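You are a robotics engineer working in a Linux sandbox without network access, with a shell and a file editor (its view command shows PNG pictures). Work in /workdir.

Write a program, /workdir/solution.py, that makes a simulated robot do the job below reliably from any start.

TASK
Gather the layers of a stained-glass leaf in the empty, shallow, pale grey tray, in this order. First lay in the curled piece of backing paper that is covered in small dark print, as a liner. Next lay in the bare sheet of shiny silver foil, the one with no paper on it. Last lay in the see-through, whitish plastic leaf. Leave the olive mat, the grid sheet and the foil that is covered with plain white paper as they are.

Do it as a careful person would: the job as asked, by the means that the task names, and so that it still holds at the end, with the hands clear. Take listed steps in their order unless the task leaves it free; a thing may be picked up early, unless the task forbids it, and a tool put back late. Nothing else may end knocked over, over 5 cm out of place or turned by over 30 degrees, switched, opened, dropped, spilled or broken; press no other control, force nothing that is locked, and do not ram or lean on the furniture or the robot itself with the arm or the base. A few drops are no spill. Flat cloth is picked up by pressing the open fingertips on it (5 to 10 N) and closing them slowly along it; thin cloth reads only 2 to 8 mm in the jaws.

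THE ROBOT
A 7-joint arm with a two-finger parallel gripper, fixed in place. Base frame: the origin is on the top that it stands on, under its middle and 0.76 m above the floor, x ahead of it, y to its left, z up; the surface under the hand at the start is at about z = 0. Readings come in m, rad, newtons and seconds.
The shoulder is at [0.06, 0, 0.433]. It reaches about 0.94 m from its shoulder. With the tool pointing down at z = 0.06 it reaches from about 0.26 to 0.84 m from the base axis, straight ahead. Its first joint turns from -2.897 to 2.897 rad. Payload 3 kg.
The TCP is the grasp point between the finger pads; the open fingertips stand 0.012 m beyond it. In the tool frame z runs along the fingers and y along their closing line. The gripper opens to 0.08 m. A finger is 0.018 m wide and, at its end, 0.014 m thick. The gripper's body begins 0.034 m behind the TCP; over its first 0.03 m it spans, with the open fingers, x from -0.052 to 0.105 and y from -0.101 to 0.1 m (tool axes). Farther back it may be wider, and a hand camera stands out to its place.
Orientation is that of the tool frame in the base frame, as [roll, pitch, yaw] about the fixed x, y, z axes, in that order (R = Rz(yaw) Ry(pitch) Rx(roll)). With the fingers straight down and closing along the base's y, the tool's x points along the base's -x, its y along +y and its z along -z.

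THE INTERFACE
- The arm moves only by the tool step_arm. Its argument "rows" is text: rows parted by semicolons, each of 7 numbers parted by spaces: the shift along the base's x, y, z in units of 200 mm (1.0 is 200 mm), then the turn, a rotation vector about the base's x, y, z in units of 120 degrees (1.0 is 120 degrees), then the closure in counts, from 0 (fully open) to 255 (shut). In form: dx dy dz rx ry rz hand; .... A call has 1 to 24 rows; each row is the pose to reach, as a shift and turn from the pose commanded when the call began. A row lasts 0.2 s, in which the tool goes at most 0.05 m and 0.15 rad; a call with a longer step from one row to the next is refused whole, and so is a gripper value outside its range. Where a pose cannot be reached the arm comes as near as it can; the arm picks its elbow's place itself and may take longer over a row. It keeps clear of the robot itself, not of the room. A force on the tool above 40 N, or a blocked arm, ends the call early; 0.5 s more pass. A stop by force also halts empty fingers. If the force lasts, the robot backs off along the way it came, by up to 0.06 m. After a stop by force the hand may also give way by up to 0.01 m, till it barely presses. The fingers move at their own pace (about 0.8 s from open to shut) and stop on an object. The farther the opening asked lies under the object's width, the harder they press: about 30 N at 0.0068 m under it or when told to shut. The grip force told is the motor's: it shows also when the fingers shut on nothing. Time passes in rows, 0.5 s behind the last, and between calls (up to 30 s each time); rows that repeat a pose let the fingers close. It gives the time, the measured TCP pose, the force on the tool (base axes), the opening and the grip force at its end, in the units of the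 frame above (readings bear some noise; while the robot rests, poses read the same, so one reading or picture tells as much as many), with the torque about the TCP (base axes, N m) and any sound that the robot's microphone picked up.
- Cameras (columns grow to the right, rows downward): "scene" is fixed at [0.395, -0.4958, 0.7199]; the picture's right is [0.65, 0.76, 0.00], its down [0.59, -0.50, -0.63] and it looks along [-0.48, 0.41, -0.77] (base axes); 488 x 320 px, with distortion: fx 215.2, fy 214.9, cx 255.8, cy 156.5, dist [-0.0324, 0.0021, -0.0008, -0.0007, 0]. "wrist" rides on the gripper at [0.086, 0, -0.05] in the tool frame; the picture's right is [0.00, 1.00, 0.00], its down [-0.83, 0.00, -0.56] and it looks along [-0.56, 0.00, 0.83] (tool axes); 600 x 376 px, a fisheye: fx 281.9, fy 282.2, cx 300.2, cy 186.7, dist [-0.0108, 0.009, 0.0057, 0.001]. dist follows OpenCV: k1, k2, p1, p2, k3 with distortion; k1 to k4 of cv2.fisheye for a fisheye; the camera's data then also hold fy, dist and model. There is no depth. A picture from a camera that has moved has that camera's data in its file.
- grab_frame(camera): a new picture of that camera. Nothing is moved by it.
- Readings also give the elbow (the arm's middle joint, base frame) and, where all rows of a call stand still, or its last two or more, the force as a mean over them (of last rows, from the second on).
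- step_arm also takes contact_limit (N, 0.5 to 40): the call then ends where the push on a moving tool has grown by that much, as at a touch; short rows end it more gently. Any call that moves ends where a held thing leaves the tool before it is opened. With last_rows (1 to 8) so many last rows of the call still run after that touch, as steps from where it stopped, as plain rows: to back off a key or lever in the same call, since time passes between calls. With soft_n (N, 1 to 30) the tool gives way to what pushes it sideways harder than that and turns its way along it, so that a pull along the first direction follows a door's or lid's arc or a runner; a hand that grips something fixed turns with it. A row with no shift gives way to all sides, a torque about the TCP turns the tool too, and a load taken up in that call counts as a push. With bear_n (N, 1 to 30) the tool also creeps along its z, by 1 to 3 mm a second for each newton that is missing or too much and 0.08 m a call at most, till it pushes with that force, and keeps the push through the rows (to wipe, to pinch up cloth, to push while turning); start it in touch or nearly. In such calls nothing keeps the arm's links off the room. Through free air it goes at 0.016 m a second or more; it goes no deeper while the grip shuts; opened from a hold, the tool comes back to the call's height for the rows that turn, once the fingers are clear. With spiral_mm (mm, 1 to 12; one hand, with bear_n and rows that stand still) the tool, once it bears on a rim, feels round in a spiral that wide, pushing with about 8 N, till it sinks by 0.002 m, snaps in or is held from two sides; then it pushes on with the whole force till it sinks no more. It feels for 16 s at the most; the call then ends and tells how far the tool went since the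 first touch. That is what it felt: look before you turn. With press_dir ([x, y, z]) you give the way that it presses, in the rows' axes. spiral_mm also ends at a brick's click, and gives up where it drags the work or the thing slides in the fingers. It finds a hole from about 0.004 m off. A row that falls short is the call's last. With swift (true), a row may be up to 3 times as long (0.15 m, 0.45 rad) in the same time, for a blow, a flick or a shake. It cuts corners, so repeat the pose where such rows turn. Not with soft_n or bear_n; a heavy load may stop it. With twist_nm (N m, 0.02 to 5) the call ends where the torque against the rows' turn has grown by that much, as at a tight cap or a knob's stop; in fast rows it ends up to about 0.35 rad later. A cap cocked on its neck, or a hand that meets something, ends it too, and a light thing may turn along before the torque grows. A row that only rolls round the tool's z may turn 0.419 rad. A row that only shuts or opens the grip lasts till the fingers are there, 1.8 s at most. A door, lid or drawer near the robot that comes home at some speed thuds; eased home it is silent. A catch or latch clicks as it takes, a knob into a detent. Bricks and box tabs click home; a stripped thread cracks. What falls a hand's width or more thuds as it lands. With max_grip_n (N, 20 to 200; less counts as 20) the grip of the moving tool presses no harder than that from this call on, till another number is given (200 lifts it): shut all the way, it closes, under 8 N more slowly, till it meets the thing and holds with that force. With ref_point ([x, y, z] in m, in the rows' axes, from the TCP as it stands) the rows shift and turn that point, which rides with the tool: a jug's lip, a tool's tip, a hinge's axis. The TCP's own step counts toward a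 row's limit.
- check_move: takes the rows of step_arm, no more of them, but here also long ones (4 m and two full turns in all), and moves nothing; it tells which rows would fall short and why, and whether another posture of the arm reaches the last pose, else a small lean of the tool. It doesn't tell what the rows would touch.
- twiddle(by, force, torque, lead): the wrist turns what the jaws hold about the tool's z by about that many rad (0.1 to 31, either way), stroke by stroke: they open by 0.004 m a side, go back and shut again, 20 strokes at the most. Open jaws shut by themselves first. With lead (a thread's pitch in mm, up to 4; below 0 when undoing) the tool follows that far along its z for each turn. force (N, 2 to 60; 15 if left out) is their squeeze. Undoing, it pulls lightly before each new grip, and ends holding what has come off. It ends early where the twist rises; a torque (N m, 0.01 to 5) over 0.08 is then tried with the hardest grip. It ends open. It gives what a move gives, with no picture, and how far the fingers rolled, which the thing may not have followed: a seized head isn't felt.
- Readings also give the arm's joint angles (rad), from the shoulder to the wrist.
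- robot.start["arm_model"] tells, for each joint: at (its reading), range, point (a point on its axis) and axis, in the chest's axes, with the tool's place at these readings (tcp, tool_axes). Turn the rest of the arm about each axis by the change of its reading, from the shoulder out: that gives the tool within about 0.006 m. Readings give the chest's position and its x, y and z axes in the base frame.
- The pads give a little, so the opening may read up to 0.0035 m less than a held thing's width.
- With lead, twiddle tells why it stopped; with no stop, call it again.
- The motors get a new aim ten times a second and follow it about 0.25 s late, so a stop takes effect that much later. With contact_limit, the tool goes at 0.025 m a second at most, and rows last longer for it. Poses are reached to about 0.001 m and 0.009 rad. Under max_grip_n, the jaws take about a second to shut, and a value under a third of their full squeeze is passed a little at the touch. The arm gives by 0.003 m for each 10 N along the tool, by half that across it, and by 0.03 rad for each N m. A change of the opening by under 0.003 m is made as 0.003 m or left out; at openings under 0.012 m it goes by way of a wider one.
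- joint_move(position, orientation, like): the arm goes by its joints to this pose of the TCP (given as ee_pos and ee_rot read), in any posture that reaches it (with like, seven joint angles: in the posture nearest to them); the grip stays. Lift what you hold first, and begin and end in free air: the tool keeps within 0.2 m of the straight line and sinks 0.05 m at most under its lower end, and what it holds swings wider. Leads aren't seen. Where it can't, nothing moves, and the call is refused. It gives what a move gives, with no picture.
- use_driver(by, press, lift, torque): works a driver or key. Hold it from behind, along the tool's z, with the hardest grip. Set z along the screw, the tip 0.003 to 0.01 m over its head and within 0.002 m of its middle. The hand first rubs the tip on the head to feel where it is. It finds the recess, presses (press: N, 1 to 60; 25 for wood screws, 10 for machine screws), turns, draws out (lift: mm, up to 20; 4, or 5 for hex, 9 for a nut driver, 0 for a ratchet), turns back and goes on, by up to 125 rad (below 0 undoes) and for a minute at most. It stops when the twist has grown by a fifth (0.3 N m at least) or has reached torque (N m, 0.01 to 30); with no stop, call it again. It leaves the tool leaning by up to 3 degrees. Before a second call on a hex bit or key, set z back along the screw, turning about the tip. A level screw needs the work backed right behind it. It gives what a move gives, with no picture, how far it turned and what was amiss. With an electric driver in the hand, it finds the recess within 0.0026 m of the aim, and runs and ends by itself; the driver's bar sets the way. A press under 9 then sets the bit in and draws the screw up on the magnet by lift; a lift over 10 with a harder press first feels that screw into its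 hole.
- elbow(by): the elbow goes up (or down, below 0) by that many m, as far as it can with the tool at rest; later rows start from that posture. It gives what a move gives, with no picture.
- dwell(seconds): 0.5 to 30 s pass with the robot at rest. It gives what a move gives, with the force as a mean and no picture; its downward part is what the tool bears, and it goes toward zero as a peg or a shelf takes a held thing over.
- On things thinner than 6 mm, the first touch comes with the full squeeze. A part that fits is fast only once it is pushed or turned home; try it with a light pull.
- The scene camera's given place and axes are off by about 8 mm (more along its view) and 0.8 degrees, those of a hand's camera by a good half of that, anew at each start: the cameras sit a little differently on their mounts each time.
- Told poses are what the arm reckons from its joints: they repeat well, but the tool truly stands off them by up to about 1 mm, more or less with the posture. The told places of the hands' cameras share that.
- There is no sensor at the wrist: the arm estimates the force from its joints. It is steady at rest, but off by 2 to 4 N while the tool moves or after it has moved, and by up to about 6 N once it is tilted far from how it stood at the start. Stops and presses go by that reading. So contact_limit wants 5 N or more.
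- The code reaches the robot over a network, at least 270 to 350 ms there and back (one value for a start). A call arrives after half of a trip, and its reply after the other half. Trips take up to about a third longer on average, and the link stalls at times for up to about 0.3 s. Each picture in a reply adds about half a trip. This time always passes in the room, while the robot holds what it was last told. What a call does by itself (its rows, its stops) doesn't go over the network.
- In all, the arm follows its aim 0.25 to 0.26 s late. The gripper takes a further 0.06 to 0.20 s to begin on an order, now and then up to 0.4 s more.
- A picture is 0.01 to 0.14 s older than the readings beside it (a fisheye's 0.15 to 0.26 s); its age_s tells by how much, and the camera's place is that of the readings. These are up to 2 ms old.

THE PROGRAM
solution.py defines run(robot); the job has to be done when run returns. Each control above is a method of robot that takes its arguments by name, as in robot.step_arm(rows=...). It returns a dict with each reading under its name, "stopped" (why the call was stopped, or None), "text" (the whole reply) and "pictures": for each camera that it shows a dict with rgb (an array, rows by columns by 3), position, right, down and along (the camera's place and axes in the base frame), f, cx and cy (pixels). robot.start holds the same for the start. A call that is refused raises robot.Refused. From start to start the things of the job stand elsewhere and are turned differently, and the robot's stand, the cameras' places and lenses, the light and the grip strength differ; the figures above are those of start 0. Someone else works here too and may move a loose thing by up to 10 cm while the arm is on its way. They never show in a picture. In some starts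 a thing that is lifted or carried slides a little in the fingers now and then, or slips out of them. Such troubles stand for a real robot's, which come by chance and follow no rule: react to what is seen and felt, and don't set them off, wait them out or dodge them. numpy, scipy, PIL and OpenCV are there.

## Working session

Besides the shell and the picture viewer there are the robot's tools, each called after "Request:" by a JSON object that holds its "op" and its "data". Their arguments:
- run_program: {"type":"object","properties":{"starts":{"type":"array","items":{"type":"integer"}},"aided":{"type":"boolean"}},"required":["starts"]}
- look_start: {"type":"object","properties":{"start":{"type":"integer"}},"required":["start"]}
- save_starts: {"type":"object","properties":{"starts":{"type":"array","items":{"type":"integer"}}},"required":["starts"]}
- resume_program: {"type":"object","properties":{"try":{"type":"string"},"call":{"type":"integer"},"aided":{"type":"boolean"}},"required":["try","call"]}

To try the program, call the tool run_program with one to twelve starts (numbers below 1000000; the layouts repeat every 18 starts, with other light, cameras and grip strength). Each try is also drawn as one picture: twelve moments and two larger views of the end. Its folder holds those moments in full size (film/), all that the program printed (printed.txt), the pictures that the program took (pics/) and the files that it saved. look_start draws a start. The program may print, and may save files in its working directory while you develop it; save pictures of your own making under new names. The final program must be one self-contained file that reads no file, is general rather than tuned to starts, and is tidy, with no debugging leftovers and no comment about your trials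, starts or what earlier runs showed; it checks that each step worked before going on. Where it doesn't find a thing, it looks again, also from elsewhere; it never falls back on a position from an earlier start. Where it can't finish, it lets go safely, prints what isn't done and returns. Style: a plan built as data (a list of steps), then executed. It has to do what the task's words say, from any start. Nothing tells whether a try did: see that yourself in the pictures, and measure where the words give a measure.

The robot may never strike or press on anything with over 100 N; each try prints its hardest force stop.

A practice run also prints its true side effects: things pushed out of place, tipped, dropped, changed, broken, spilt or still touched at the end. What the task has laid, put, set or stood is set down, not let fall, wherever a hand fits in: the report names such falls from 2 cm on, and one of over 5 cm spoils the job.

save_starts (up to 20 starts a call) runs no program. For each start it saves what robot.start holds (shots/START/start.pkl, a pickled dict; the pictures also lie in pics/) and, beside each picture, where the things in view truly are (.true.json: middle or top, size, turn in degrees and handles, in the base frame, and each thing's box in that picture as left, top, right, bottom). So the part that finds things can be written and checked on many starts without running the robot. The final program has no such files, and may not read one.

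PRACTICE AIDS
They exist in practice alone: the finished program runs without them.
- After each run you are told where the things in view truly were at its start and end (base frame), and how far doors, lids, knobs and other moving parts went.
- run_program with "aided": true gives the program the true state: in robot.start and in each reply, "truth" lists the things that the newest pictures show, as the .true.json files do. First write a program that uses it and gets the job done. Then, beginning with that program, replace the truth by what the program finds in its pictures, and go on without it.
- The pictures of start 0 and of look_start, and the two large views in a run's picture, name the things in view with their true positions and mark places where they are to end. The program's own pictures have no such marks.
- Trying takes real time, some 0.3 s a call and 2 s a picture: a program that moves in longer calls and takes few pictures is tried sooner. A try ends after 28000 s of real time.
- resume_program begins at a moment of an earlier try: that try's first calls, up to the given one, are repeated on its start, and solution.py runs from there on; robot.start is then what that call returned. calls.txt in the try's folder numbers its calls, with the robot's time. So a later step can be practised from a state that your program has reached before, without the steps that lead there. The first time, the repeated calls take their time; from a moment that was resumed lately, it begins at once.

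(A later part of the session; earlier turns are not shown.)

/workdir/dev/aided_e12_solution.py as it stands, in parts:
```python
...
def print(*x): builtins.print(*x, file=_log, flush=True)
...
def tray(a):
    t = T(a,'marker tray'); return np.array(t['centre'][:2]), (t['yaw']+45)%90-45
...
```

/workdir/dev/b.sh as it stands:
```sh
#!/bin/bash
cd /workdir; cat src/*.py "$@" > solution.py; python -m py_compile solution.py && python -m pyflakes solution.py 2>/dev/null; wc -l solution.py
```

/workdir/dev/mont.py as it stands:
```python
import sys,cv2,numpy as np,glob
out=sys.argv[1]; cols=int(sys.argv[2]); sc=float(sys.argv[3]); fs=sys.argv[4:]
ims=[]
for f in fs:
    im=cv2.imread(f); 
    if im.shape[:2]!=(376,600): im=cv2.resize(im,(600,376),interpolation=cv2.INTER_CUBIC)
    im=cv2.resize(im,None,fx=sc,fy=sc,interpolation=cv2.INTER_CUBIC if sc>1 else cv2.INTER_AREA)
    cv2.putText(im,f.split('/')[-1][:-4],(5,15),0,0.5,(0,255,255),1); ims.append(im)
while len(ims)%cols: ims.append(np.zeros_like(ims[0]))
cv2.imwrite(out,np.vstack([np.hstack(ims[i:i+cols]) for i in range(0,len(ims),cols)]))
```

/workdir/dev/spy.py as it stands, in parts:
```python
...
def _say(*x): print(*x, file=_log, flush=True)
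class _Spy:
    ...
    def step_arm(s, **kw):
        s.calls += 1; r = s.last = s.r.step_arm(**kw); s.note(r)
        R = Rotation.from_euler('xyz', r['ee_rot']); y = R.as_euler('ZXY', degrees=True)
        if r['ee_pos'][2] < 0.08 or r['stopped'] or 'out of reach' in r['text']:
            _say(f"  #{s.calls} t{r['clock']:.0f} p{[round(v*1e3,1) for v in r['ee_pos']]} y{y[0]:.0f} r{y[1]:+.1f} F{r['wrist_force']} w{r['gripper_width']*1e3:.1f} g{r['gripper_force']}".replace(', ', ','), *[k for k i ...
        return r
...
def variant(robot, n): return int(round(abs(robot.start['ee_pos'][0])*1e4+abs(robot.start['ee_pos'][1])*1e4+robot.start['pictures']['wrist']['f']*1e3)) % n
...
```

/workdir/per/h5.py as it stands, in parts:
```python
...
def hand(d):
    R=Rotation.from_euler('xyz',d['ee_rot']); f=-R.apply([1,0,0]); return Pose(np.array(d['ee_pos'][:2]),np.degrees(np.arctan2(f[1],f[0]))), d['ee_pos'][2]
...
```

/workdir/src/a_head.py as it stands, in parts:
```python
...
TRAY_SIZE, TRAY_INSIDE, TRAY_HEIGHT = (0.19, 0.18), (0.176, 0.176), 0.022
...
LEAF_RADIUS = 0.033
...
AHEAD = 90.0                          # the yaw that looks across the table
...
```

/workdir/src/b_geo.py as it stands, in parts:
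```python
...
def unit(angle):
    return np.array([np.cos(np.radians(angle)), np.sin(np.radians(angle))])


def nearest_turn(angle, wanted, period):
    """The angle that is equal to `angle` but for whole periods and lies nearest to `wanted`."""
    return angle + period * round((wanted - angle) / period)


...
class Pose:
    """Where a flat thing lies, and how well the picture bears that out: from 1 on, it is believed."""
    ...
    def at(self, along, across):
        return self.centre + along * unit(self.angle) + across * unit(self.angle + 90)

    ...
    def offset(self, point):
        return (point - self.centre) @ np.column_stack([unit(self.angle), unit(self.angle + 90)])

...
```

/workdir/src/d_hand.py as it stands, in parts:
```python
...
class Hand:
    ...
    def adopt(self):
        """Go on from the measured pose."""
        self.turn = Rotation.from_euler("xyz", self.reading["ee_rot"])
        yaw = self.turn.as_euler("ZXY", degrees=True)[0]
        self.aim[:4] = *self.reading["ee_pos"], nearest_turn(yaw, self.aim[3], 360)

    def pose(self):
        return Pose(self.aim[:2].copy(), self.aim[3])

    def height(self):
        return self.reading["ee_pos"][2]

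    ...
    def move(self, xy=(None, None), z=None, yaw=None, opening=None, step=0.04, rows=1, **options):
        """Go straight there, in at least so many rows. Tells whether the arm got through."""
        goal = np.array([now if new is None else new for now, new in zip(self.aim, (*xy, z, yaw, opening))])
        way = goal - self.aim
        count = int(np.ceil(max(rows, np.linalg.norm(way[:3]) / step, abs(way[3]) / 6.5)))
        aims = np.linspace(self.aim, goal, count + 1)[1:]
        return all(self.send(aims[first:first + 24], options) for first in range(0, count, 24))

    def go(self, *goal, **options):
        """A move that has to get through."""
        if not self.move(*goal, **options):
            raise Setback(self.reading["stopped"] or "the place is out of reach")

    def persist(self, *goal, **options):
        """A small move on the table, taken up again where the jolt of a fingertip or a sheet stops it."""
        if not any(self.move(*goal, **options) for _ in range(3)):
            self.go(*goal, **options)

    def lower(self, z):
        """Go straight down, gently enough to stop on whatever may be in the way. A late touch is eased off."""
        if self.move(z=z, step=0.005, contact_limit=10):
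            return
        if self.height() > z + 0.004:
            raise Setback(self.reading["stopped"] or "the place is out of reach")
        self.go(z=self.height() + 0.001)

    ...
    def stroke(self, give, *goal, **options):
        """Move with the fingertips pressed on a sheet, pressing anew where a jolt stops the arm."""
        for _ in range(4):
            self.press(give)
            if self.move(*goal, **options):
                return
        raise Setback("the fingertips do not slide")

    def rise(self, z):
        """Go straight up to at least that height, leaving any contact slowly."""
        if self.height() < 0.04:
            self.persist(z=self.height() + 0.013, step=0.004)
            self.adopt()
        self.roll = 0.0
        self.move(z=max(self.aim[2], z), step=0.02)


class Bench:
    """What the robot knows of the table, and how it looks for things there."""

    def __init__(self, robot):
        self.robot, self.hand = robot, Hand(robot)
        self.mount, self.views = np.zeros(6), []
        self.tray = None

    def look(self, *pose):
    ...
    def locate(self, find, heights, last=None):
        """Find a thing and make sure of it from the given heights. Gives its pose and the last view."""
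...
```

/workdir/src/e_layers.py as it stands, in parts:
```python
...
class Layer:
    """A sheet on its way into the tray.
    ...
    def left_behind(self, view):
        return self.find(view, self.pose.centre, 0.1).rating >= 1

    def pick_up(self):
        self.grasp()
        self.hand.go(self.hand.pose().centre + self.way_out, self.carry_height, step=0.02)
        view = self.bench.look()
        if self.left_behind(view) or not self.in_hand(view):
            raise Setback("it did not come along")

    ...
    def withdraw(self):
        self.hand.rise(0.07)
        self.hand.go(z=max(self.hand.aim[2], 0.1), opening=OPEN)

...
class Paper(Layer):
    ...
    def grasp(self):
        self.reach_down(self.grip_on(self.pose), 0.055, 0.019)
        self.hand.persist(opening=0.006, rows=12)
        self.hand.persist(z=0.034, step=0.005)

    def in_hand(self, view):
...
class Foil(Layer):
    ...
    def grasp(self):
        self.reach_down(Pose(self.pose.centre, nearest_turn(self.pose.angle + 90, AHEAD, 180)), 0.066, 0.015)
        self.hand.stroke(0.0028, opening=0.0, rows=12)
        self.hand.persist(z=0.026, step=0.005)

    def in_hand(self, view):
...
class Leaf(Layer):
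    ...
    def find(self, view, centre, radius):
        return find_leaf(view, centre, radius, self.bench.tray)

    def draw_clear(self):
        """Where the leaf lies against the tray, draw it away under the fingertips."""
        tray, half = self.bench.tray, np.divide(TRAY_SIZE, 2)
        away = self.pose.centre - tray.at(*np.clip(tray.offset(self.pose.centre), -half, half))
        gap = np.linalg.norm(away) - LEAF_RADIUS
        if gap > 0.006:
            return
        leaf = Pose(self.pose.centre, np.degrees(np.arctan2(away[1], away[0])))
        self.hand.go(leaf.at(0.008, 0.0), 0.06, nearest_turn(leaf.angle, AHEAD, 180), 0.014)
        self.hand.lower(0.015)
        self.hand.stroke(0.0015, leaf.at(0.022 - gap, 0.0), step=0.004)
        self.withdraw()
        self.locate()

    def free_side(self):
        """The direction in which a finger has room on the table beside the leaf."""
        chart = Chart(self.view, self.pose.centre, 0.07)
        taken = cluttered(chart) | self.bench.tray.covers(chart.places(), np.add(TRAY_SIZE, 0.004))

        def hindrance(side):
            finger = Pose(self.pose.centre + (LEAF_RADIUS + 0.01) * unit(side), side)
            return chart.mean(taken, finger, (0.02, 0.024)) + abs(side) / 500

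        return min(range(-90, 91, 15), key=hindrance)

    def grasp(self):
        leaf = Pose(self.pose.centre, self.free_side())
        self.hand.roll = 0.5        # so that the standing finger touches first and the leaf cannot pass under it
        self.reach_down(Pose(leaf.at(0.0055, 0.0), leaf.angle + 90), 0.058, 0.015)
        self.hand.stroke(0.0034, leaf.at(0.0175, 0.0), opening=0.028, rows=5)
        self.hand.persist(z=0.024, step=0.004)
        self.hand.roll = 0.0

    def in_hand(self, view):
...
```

```bash
cd /workdir; sed -n '/draw the leaf/,$p' runs/022_start118/log.txt | cut -c1-125; echo -----; sed -n '/== pick up the leaf/,/lay the leaf/p' runs/022_start120/log.txt | cut -c1-125;  echo -----; grep find_tray runs/022_start119/log.txt | tail -7;  sed -n '/draw the leaf/,/carry the leaf/p' runs/022_start119/log.txt | cut -c1-125
```

```text
== draw the leaf clear of the tray
  #79 t139 p[130.3,396.7,59.6] y52 r+0.2 F[2.2,0.3,-2.1] w14.3 g0.0   
  #80 t142 p[130.3,396.5,15.6] y52 r+0.2 F[2.6,-0.2,-1.5] w14.3 g0.1 contact_limit   
  #81 t143 p[130.4,396.2,14.3] y52 r+0.2 F[2.4,-0.1,-1.6] w14.3 g0.1   
  #82 t144 p[130.2,396.3,13.4] y52 r+0.2 F[2.3,-0.3,-1.0] w14.1 g0.1   
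  #83 t145 p[130.1,396.3,13.4] y52 r+0.2 F[2.4,-0.5,1.0] w14.1 g0.1   
  #84 t146 p[122.8,386.7,13.5] y52 r+0.1 F[1.9,0.9,1.9] w14.1 g0.0   
  #85 t148 p[122.7,386.7,26.6] y52 r+0.2 F[2.4,0.3,-0.8] w14.3 g0.0   
  #86 t149 p[122.3,386.4,70.1] y52 r-0.1 F[1.7,-0.7,-0.7] w14.3 g0.2   
  #90 pic x17_draw_leaf p[135, 392, 170] w80.1
    find_leaf [128, 393] a0 r1.33 | 
  #93 pic x18_draw_leaf p[128, 382, 110] w80.1
    find_leaf [127, 392] a0 r1.33 | 
== pick up the leaf
  #94 t158 p[133.3,392.2,60.0] y90 r+0.4 F[2.1,-1.1,-1.2] w58.0 g0.0   
  #95 t161 p[132.9,392.6,15.1] y90 r+0.4 F[1.4,-0.4,-1.3] w58.0 g0.1 contact_limit   
  #96 t162 p[132.9,392.3,13.2] y90 r+0.5 F[1.5,-3.3,16.7] w58.1 g0.3   
  #97 t163 p[133.2,392.7,13.1] y90 r+0.7 F[2.2,0.7,0.6] w58.0 g0.5   
  #98 t165 p[145.3,392.6,13.7] y90 r+0.7 F[0.0,0.0,2.4] w25.8 g1.8   
  #99 t167 p[145.7,392.7,27.2] y90 r+0.5 F[1.6,-0.5,-1.3] w28.1 g0.6   
  #100 t168 p[145.3,393.1,68.2] y90 r+0.1 F[2.2,0.7,-1.8] w27.9 g0.1   
  #101 t169 p[145.3,393.2,68.0] y90 r-0.0 F[2.2,0.6,-1.7] w27.9 g0.0   
  #102 pic x19_pick_leaf p[145, 393, 68] w27.9
    find_leaf [132, 388] a0 r1.03 | 
!! SETBACK Setback('it did not come along')
  #103 t171 p[145.3,393.3,68.1] y90 r-0.0 F[2.1,0.6,-1.7] w27.9 g0.0   
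  #104 t172 p[145.3,393.2,68.1] y90 r-0.0 F[2.1,0.6,-1.7] w27.9 g0.1   
  #105 pic x20_pick_leaf p[145, 393, 68] w27.9
    find_leaf [132, 387] a0 r0.95 | 
== carry the leaf to the tray
  #106 t174 p[251.3,557.2,68.6] y92 r+0.4 F[2.4,-1.2,-0.7] w27.9 g0.2   
  #107 t175 p[250.7,556.5,68.4] y92 r+0.4 F[2.0,-1.0,-0.8] w27.9 g0.0   
  #108 t176 p[250.7,556.5,68.4] y92 r+0.4 F[2.0,-1.0,-0.8] w27.9 g0.1   
  #109 pic x21_carry_leaf p[251, 556, 68] w27.9
!! SETBACK Setback('it does not show in the hand')
  #110 t178 p[250.7,556.5,68.4] y92 r+0.4 F[2.0,-1.1,-0.8] w27.9 g0.2   
  #111 t178 p[250.7,556.5,68.4] y92 r+0.4 F[1.9,-1.0,-0.9] w27.9 g0.0   
  #112 pic x22_carry_leaf p[251, 556, 68] w27.9
    find_leaf [0, 225] a0 r0.00 | 
  #113 t180 p[250.7,556.5,68.4] y92 r+0.4 F[2.0,-1.0,-0.8] w27.9 g0.0   
  #114 t182 p[250.2,556.2,39.0] y92 r+0.4 F[2.7,0.3,-1.3] w27.9 g0.1 contact_limit   
  #115 t184 p[260.4,556.8,25.3] y92 r+0.4 F[2.5,0.9,-0.9] w27.9 g0.0   
  #116 t186 p[272.7,557.2,25.0] y92 r-0.0 F[1.1,1.2,-1.9] w52.9 g0.0   
  #117 t188 p[273.2,557.1,40.9] y92 r-0.0 F[1.5,0.8,-1.2] w52.9 g0.1   
  #118 t189 p[272.9,556.3,70.0] y92 r-0.0 F[1.8,0.0,-2.1] w52.9 g0.0   
  #124 pic x23_carry_leaf p[243, 518, 170] w79.9
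    find_tray [243, 528] a92 r2.06 | 
    find_leaf_in_tray [261, 598] a0 r0.08 | 
== find the plastic leaf
  #127 pic x24_find_leaf p[128, 382, 171] w79.9
    find_leaf [130, 386] a0 r1.33 | 
  #130 pic x25_find_leaf p[129, 376, 110] w79.9
    find_leaf [130, 388] a0 r1.33 | 
== draw the leaf clear of the tray
== pick up the leaf
  #131 t203 p[134.6,387.8,60.2] y90 r+0.7 F[2.5,0.8,-1.2] w58.0 g0.1   
  #132 t206 p[134.9,388.3,15.6] y90 r+0.8 F[2.8,-1.8,-1.2] w58.0 g0.1 contact_limit   
  #133 t207 p[135.2,388.7,13.1] y90 r+0.8 F[1.4,-2.6,5.6] w58.0 g0.0   
  #134 t208 p[135.2,388.6,13.1] y90 r+0.8 F[1.4,-3.7,7.6] w58.0 g0.1   
  #135 t211 p[148.0,388.5,13.6] y90 r+0.9 F[1.7,1.7,3.2] w26.2 g1.2   
  #136 t212 p[146.8,387.3,24.2] y90 r+0.5 F[1.5,1.1,-2.8] w26.4 g0.6   
  #137 t214 p[147.1,387.8,65.0] y90 r+0.5 F[1.9,0.1,-0.8] w26.4 g0.6   
  #138 t215 p[147.2,387.8,64.8] y90 r+0.5 F[2.0,0.1,-0.7] w26.4 g0.9   
  #139 pic x26_pick_leaf p[147, 388, 65] w26.4
    find_leaf [-40, 253] a0 r0.00 | 
== carry the leaf to the tray
  #140 t217 p[250.4,555.9,65.7] y92 r+0.4 F[1.7,0.1,-1.2] w26.4 g0.5   
  #141 t218 p[249.9,556.0,65.4] y92 r+0.3 F[1.9,0.3,-1.4] w26.4 g0.6   
  #142 t219 p[249.9,556.0,65.4] y92 r+0.3 F[1.9,0.3,-1.4] w26.4 g0.1   
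  #143 pic x27_carry_leaf p[250, 556, 65] w26.4
    find_tray [243, 528] a92 r1.23 | 
== lay the leaf in
  #144 t221 p[249.9,556.0,65.4] y92 r+0.3 F[2.0,0.3,-1.4] w26.4 g0.0   
  #145 t223 p[250.3,556.4,35.8] y92 r+0.3 F[2.2,-0.6,-1.2] w26.4 g0.9 contact_limit   
  #146 t225 p[260.1,556.6,22.1] y92 r+0.3 F[1.5,-0.7,-1.2] w26.5 g0.5   
  #147 t227 p[272.7,556.0,22.2] y92 r+0.1 F[0.4,0.2,-0.6] w52.5 g0.2   
== see the leaf lie in the tray
  #148 t229 p[272.6,557.2,35.4] y92 r+0.1 F[-0.1,-0.2,-0.8] w52.5 g0.0   
  #149 t230 p[272.3,556.5,69.8] y92 r+0.1 F[1.7,-0.1,-1.4] w52.5 g0.0   
  #153 pic x28_see_leaf p[243, 518, 170] w79.6
    find_tray [243, 528] a92 r2.14 | 
    find_leaf_in_tray [249, 556] a0 r4.15 | 
END    
-----
== pick up the leaf
  #94 t178 p[138.4,394.5,59.7] y105 r+0.3 F[1.1,-0.8,-0.6] w57.7 g0.1   
  #95 t181 p[138.1,394.2,14.8] y105 r+0.3 F[0.5,-0.1,-1.4] w57.7 g0.1 contact_limit   
  #96 t182 p[138.4,394.2,13.0] y105 r+0.6 F[0.8,-1.1,0.0] w57.7 g0.1   
  #97 t183 p[138.3,394.7,13.1] y105 r+0.8 F[-0.2,-1.2,-1.2] w57.7 g0.0  STOP stopped in row 1: the force on the tool passed i
  #98 t184 p[138.5,394.7,12.9] y105 r+0.8 F[0.2,-2.4,7.1] w57.7 g0.0   
  #99 t186 p[149.4,399.3,13.2] y105 r+0.4 F[-1.0,-3.6,14.4] w29.2 g3.8   
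  #100 t188 p[149.9,397.8,23.5] y105 r+0.0 F[1.4,-1.4,-0.3] w28.1 g0.8   
  #101 t189 p[149.7,397.5,34.0] y105 r+0.1 F[2.1,-2.1,-1.7] w28.1 g0.7  STOP stopped in row 1: the held thing left the tool; 
!! SETBACK Setback('stopped in row 1: the held thing left the tool; the commanded pose is now the measured one')
  #102 t191 p[149.8,397.7,47.0] y105 r+0.0 F[2.3,-1.5,-1.5] w28.1 g0.7   
  #103 t192 p[149.2,397.7,65.6] y105 r-0.0 F[-0.4,-0.9,-1.4] w28.1 g0.5   
  #104 t193 p[149.5,397.6,65.2] y105 r-0.0 F[-0.3,-0.8,-1.3] w28.1 g0.4   
  #105 pic x19_pick_leaf p[150, 398, 65] w28.1
    find_leaf [132, 445] a0 r0.08 | 
== carry the leaf to the tray
  #106 t195 p[238.5,562.2,65.4] y90 r+0.1 F[1.9,-2.4,-1.6] w28.1 g0.8   
  #107 t196 p[237.8,562.0,65.3] y90 r+0.1 F[1.7,-2.2,-2.0] w28.1 g0.6   
  #108 t197 p[237.8,562.0,65.2] y90 r+0.1 F[1.6,-2.0,-2.0] w28.1 g0.6   
  #109 pic x20_carry_leaf p[238, 562, 65] w28.1
    find_tray [238, 531] a90 r1.07 | 
== lay the leaf in
-----
    find_tray [225, 499] a192 r0.76 | 
    find_tray [226, 521] a103 r1.15 | 
    find_tray [226, 523] a102 r1.76 | 
    find_tray [227, 523] a102 r1.22 | 
    find_tray [226, 523] a102 r1.80 | 
    find_tray [231, 525] a104 r1.01 | 
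    find_tray [230, 525] a104 r1.83 | 
== draw the leaf clear of the tray
  #79 t152 p[127.6,398.6,60.6] y24 r+0.4 F[0.4,1.7,1.0] w14.2 g0.0   
  #80 t155 p[127.5,398.1,15.9] y25 r+0.4 F[0.5,2.3,2.8] w14.2 g0.1 contact_limit   
  #81 t156 p[127.4,398.1,14.6] y25 r+0.4 F[0.4,1.3,1.7] w14.2 g0.1   
  #82 t157 p[127.6,398.0,13.9] y25 r+0.4 F[0.0,1.6,2.5] w14.2 g0.1   
  #83 t158 p[127.6,398.1,13.6] y25 r+0.4 F[-0.4,0.8,4.6] w13.9 g0.0   
  #84 t160 p[106.9,388.8,13.5] y25 r+0.4 F[1.5,1.8,1.2] w13.9 g0.0   
  #85 t161 p[106.6,388.2,27.2] y25 r+0.4 F[1.0,2.2,-1.6] w14.2 g0.1   
  #86 t163 p[106.6,388.2,69.7] y25 r-0.1 F[0.9,1.5,-1.6] w14.2 g0.1   
  #90 pic x17_draw_leaf p[136, 392, 170] w79.7
    find_leaf [126, 398] a0 r1.33 | 
  #93 pic x18_draw_leaf p[127, 388, 110] w79.7
    find_leaf [126, 398] a0 r1.33 | 
== pick up the leaf
  #94 t173 p[132.1,397.9,59.8] y90 r+0.4 F[-1.2,2.0,0.1] w57.6 g0.1   
  #95 t176 p[132.1,398.0,14.9] y90 r+0.4 F[0.7,1.9,1.4] w57.6 g0.0 contact_limit   
  #96 t177 p[132.3,398.6,13.0] y90 r+0.6 F[-1.5,1.1,4.8] w57.6 g0.0   
  #97 t178 p[132.5,398.8,12.8] y90 r+0.8 F[-0.4,2.5,7.6] w57.8 g0.5   
  #98 t180 p[144.3,398.9,13.5] y90 r+0.7 F[-1.5,3.7,9.1] w26.4 g2.7   
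  #99 t182 p[143.9,398.3,23.7] y90 r+0.4 F[-0.6,2.5,0.4] w26.4 g0.7   
  #100 t183 p[144.5,397.3,65.5] y90 r-0.0 F[0.4,1.5,0.7] w26.4 g0.8   
  #101 t184 p[144.5,397.4,65.2] y90 r-0.0 F[0.6,1.4,0.8] w26.4 g0.5   
  #102 pic x19_pick_leaf p[144, 397, 65] w26.4
    find_leaf [5, 235] a0 r0.00 | 
== carry the leaf to the tray
```

```bash
cd /workdir; python dev/mont.py per/o.png 3 0.72 runs/022_start118/x*see_foil.png runs/022_start118/x*_{pick,carry,see}_leaf.png; ls runs/022_start118/x*_{pick,carry,see}_leaf.png
```

```text
runs/022_start118/x19_pick_leaf.png
runs/022_start118/x20_pick_leaf.png
runs/022_start118/x21_carry_leaf.png
runs/022_start118/x22_carry_leaf.png
runs/022_start118/x23_carry_leaf.png
runs/022_start118/x26_pick_leaf.png
runs/022_start118/x27_carry_leaf.png
runs/022_start118/x28_see_leaf.png
```

View /workdir/per/o.png

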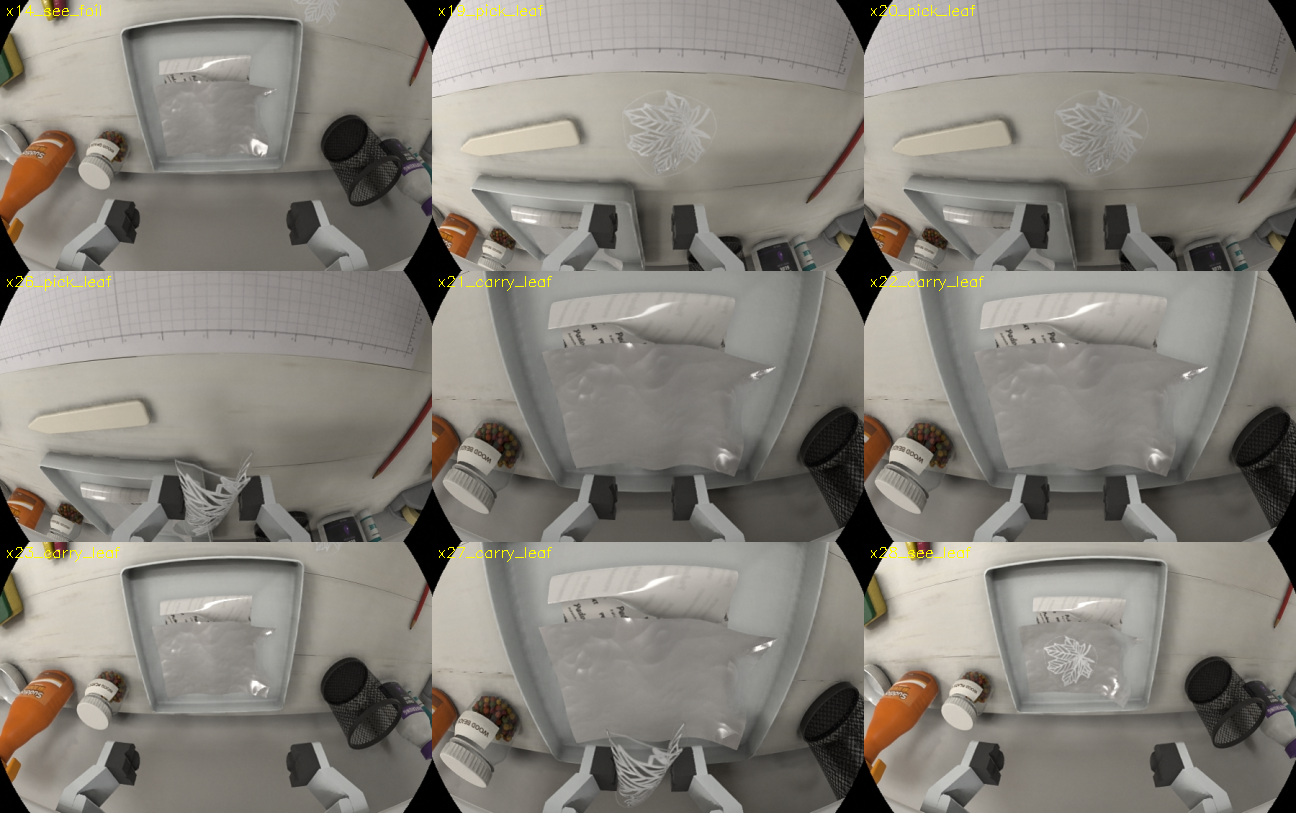

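```bash
cd /workdir; cat > dev/probe2.py <<'E'
def run(robot):
    print(robot.start['stopped'], robot.start['text'][:700])
    r=robot.step_arm(rows='0 0 0 0 0 0 70; 0 0 0 0 0 0 70; 0 0 0 0 0 0 70'); print(r['text'][:600]); print([k for k in r])
    r=robot.step_arm(rows='0 0 0.02 0 0 0 70;0 0 0.04 0 0 0 70;0 0 0.06 0 0 0 70'); print(r['ee_pos'])
E
dev/b.sh dev/probe2.py; grep -h -A1 'pic x.._pick_paper' runs/0{19,22}_start*/log.txt | grep -o 'r[0-9.-]* |' | tr -d '\n|'; echo;  grep -h -A1 'pic x.._pick_foil' runs/0{19,22}_start*/log.txt | grep -o 'r[0-9.-]* |' | tr -d '\n|'; echo; grep -h -A1 'pic x.._pick_leaf' runs/0{19,22}_start*/log.txt | grep -o 'r[0-9.-]* |' | tr -d '\n|'; echo; grep -h 'pic x.._pick_leaf' runs/0{19,22}_start*/log.txt | grep -o ', [0-9]*\] w' | tr -d '\n]w'; echo;  grep -h 'pic x.._pick_foil' runs/0{19,22}_start*/log.txt | grep -o ', [0-9]*\] w' | tr -d '\n]w'
```

```text
937 solution.py
r0.00 r0.00 r0.00 r0.00 r0.00 r0.00 r0.00 r0.00 r0.00 r0.00 r0.00 r0.00 r0.00 r0.00 r0.00 r0.00 r0.00 
r0.00 r0.00 r0.00 r0.00 r0.00 r0.00 r0.00 r0.00 r0.00 r0.00 r0.00 r0.00 r0.00 r0.00 r0.00 r0.00 r0.00 
r0.00 r0.01 r0.03 r1.33 r1.33 r0.08 r0.01 r0.01 r1.33 r1.33 r1.33 r1.33 r1.33 r1.33 r0.02 r0.01 r0.00 r0.02 r0.02 r1.03 r0.95 r0.00 r0.00 r0.08 r0.04 r0.14 r0.00 
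, 65 , 65 , 66 , 66 , 66 , 65 , 65 , 65 , 65 , 65 , 65 , 65 , 64 , 64 , 65 , 65 , 68 , 67 , 65 , 68 , 68 , 65 , 65 , 65 , 65 , 68 , 65 
, 100 , 100 , 100 , 100 , 100 , 100 , 100 , 100 , 100 , 100 , 100 , 100 , 99 , 100 , 100 , 100 , 100 
```

Request:
{"op": "resume_program", "data": {"try": "022_start118", "call": 97}}

```text
start 118: the program ran to its end; ended at 167 s after 2 calls; force stops 0; side effects: none; picture: runs/023_start118/film.png
truly, at the start (base frame, m): printed backing paper middle [0.298, 0.165, 0.004], its own corners [[0.289, 0.118, 0.01], [0.357, 0.119, 0.001], [0.356, 0.213, 0.0], [0.287, 0.212, 0.01]], 77% lying open; marker tray middle [0.243, 0.528, 0.011], turned -88.0 degrees; flat foil piece middle [0.58, 0.1, 0.0], its own corners [[0.514, 0.045, 0.0], [0.653, 0.055, 0.0], [0.646, 0.155, 0.0], [0.507, 0.145, 0.0]], 100% lying open; uncolored acetate leaf middle [0.135, 0.402, 0.0], its own corners [[0.101, 0.393, 0.0], [0.145, 0.367, 0.0], [0.164, 0.41, 0.0], [0.127, 0.436, 0.0]], 100% lying open; alcohol spray bottle trigger middle [0.469, 0.59, 0.18], turned to -0.0 degrees (shut 0.0, open 20.0); lid middle [0.39, 0.59, 0.066], turned 0.0 degrees; pen pot middle [0.05, 0.585, 0.049], turned 0.0 degrees; bone folder middle [0.263, 0.39, 0.003], turned 8.0 degrees; bead jar middle [0.39, 0.59, 0.034], turned 0.0 degrees; glue bottle middle [-0.05, 0.6, 0.088], turned 0.0 degrees; fine tip cap middle [0.397, 0.35, 0.008], turned 28.0 degrees; fine tip cap middle [0.419, 0.385, 0.007], turned 176.0 degrees; alcohol spray bottle middle [0.5, 0.59, 0.112], turned 0.0 degrees; fine tip cap middle [0.437, 0.386, 0.007], turned 9.0 degrees; marker middle [0.413, 0.308, 0.008], turned 176.0 degrees; marker middle [0.384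, 0.274, 0.008], turned 5.0 degrees
truly, at the end (base frame, m): printed backing paper middle [0.251, 0.516, 0.007], its own corners [[0.299, 0.488, 0.005], [0.295, 0.578, 0.004], [0.201, 0.574, 0.004], [0.208, 0.505, 0.004]], 77% lying open; marker tray middle [0.243, 0.528, 0.011], turned -88.0 degrees; flat foil piece middle [0.244, 0.552, 0.011], its own corners [[0.178, 0.505, 0.022], [0.312, 0.505, 0.009], [0.307, 0.603, 0.015], [0.182, 0.592, 0.03]], 100% lying open; uncolored acetate leaf middle [0.127, 0.392, 0.0], its own corners [[0.093, 0.383, 0.0], [0.137, 0.358, 0.0], [0.156, 0.401, 0.0], [0.118, 0.426, 0.0]], 100% lying open; bone folder middle [0.263, 0.39, 0.003], turned 8.0 degrees; pencil middle [-0.07, 0.4, 0.004], turned 80.0 degrees; grid paper sheet middle [0.198, 0.2, 0.0], its own corners [[-0.018, 0.06, 0.0], [0.414, 0.06, 0.0], [0.414, 0.34, 0.0], [-0.018, 0.34, 0.0]], 100% lying open; white backing paper middle [0.191, 0.195, 0.003], its own corners [[0.13, 0.134, 0.001], [0.221, 0.18, 0.018], [0.257, 0.255, 0.007], [0.11, 0.222, 0.001]], 95% lying open; pen pot middle [0.05, 0.585, 0.049], turned 0.0 degrees; crinkled foil piece middle [0.186, 0.184, 0.002], its own corners [[0.131, 0.123, 0.0], [0.243, 0.15, 0.004], [0.239, 0.244, 0.004], [0.115, 0.216, 0.001]], 100% lying open; silicone mat middle [0.233, 0.167, 0.001], its own corners [[0.184, 0.074, 0.001], [0.326, 0.118, 0.001], [0.283, 0.26, 0.001], [0.14, 0.216, 0.001]], 100% lying open; marker middle [0.384, 0.274, 0.008], turned -102.0 degrees; glue bottle middle [-0.05, 0.6, 0.088], turned 0.0 degrees; marker middle [0.413, 0.308, 0.008], turned 176.0 degrees; brush tip cap middle [0.377, 0.229, 0.007], turned -101.0 degrees; brush tip cap middle [0.41, 0.263, 0.008], turned 176.0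 degrees
truly, parts that move: alcohol spray bottle trigger turns from 0 (shut) to 20 (open) degrees: -0 at the start, -0 to -0 on the way, -0 at the end
None clock: 163.1
ee_pos: [0.1332, 0.3927, 0.0128]
ee_rot: [3.129, 0.003, -1.572]
wrist_force: [2.2, 0.7, 0.6]
ft_torque: [-0.04, 0.8, 0.04]
gripper_width: 0.058
gripper_force: 0.8
joint angles: [1.396, 0.749, 0.106, 2.473, 0.653, -0.099, -0.744]
elbow: [0.0991, 0.2731, 0.609]
joints allow a turn about the tool's z of: [3.316, -4.538]
chest position: [0.0, 0.0001, 0.433]
chest axes: [[1.0, 0.0, 0.0], [0.0, 1.0, 0.0002], [0.0, -0.0002, 1.0]]
clock: 165.0
ee_pos: [0.1332, 0.3927, 0.0129]
ee_rot: [3.128, 0.002, -1.573]
wrist_force: [2.1, -0.5, 0.0]
mean force: [2.22, -0.64, 0.78]
ft_torque: [0.05, 0.31, -0.01]
gripper_width: 0.058
gripper_force: 0.0
joint angles: [1.395, 0.749, 0.106, 2.473, 0.653, -0.098, -0.744]
elbow: [0.0988, 0.2719, 0.6088]
joints allow a turn about the tool's z of: [3.316, -4.538]
chest position: [0.0, 0.0002, 0.433]
chest axes: [[1.0, 0.0, 0.0], [0.0, 1.0, 0.0], [0.0, 0.0, 1.0]]
['stopped', 'text', 'clock', 'ee_pos', 'ee_rot', 'wrist_force', 'mean force', 'ft_torque', 'gripper_width', 'gripper_force', 'joint angles', 'elbow', "joints allow a turn about the tool's z of", 'chest position', 'chest axes', 'pictures']
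[0.1332, 0.3932, 0.025]
```

```bash
cd /workdir; python - <<'E'
p='src/e_layers.py'; s=open(p).read()
s=s.replace("return self.find(view, self.pose.centre, 0.1).rating >= 1","return self.find(view, self.pose.centre, 0.1).rating >= 0.5")
s=s.replace('''        self.hand.go(self.hand.pose().centre + self.way_out, self.carry_height, step=0.02)
''','''        self.hand.persist(self.hand.pose().centre + self.way_out, self.carry_height, step=0.02)
''')
a=s.index('        tray, half = self.bench.tray, np.divide'); b=s.index('    def free_side')
s=s[:a]+'''        tray, half = self.bench.tray, np.divide(TRAY_SIZE, 2)
        for _ in range(2):
            away = self.pose.centre - tray.at(*np.clip(tray.offset(self.pose.centre), -half, half))
            gap = np.linalg.norm(away) - LEAF_RADIUS
            if gap > 0.006:
                return
            leaf = Pose(self.pose.centre, np.degrees(np.arctan2(away[1], away[0])))
            self.hand.go(leaf.at(0.008, 0.0), 0.06, nearest_turn(leaf.angle, AHEAD, 180), 0.014)
            self.hand.lower(0.015)
            self.hand.stroke(0.0025, leaf.at(0.022 - gap, 0.0), step=0.004)
            self.withdraw()
            self.locate()

'''+s[b:]
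s=s.replace('''        self.hand.persist(z=0.024, step=0.004)
        self.hand.roll = 0.0
''','''        self.hand.lift_off()
''')
s=s.replace('''        self.hand.persist(z=0.026, step=0.005)
''','''        self.hand.lift_off()
''')
s=s.replace('''        self.hand.persist(z=0.034, step=0.005)
''','''        self.hand.lift_off()
''')
open(p,'w').write(s)
p='src/d_hand.py'; s=open(p).read()
a=s.index('    def rise(self'); b=s.index('class Bench')
s=s[:a]+'''    def lift_off(self):
        """Leave the table slowly, and go on from the pose that is measured in free air."""
        self.persist(z=self.height() + 0.013, step=0.004)
        self.adopt()
        self.roll = 0.0

    def rise(self, z):
        """Go straight up to at least that height."""
        if self.height() < 0.04:
            self.lift_off()
        self.roll = 0.0
        self.move(z=max(self.aim[2], z), step=0.02)


'''+s[b:]
open(p,'w').write(s)
E
cat > dev/tw3.py <<'E'
def tweak(robot, spy):
    """Act as if the tray and the sheets had been moved since they were seen."""
    rng = np.random.default_rng(variant(robot, 1000))
    orig = Layer.carry
    def carry(self):
        if not getattr(self, 'fooled', False):
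            self.fooled = True; t = self.bench.tray
            d = rng.uniform(0.03, 0.1)*unit(rng.uniform(-130, -20)); _say('FOOL tray', d)
            self.bench.tray = Pose(t.centre+d, t.angle+rng.uniform(-20, 20), t.rating)
        return orig(self)
    Layer.carry = carry
    sight = Bench.sightings
    def sightings(self, find):
        for i, p in enumerate(sight(self, find)):
            if i == 0 and spy.tag.startswith('find') and spy.tag != 'find_tray':
                d = rng.uniform(0.05, 0.1)*unit(rng.uniform(0, 360)); _say('FOOL', spy.tag, d); p = Pose(p.centre+d, p.angle, p.rating)
            yield p
    Bench.sightings = sightings
E
dev/b.sh dev/spy.py dev/tw3.py
```

```text
1017 solution.py
```

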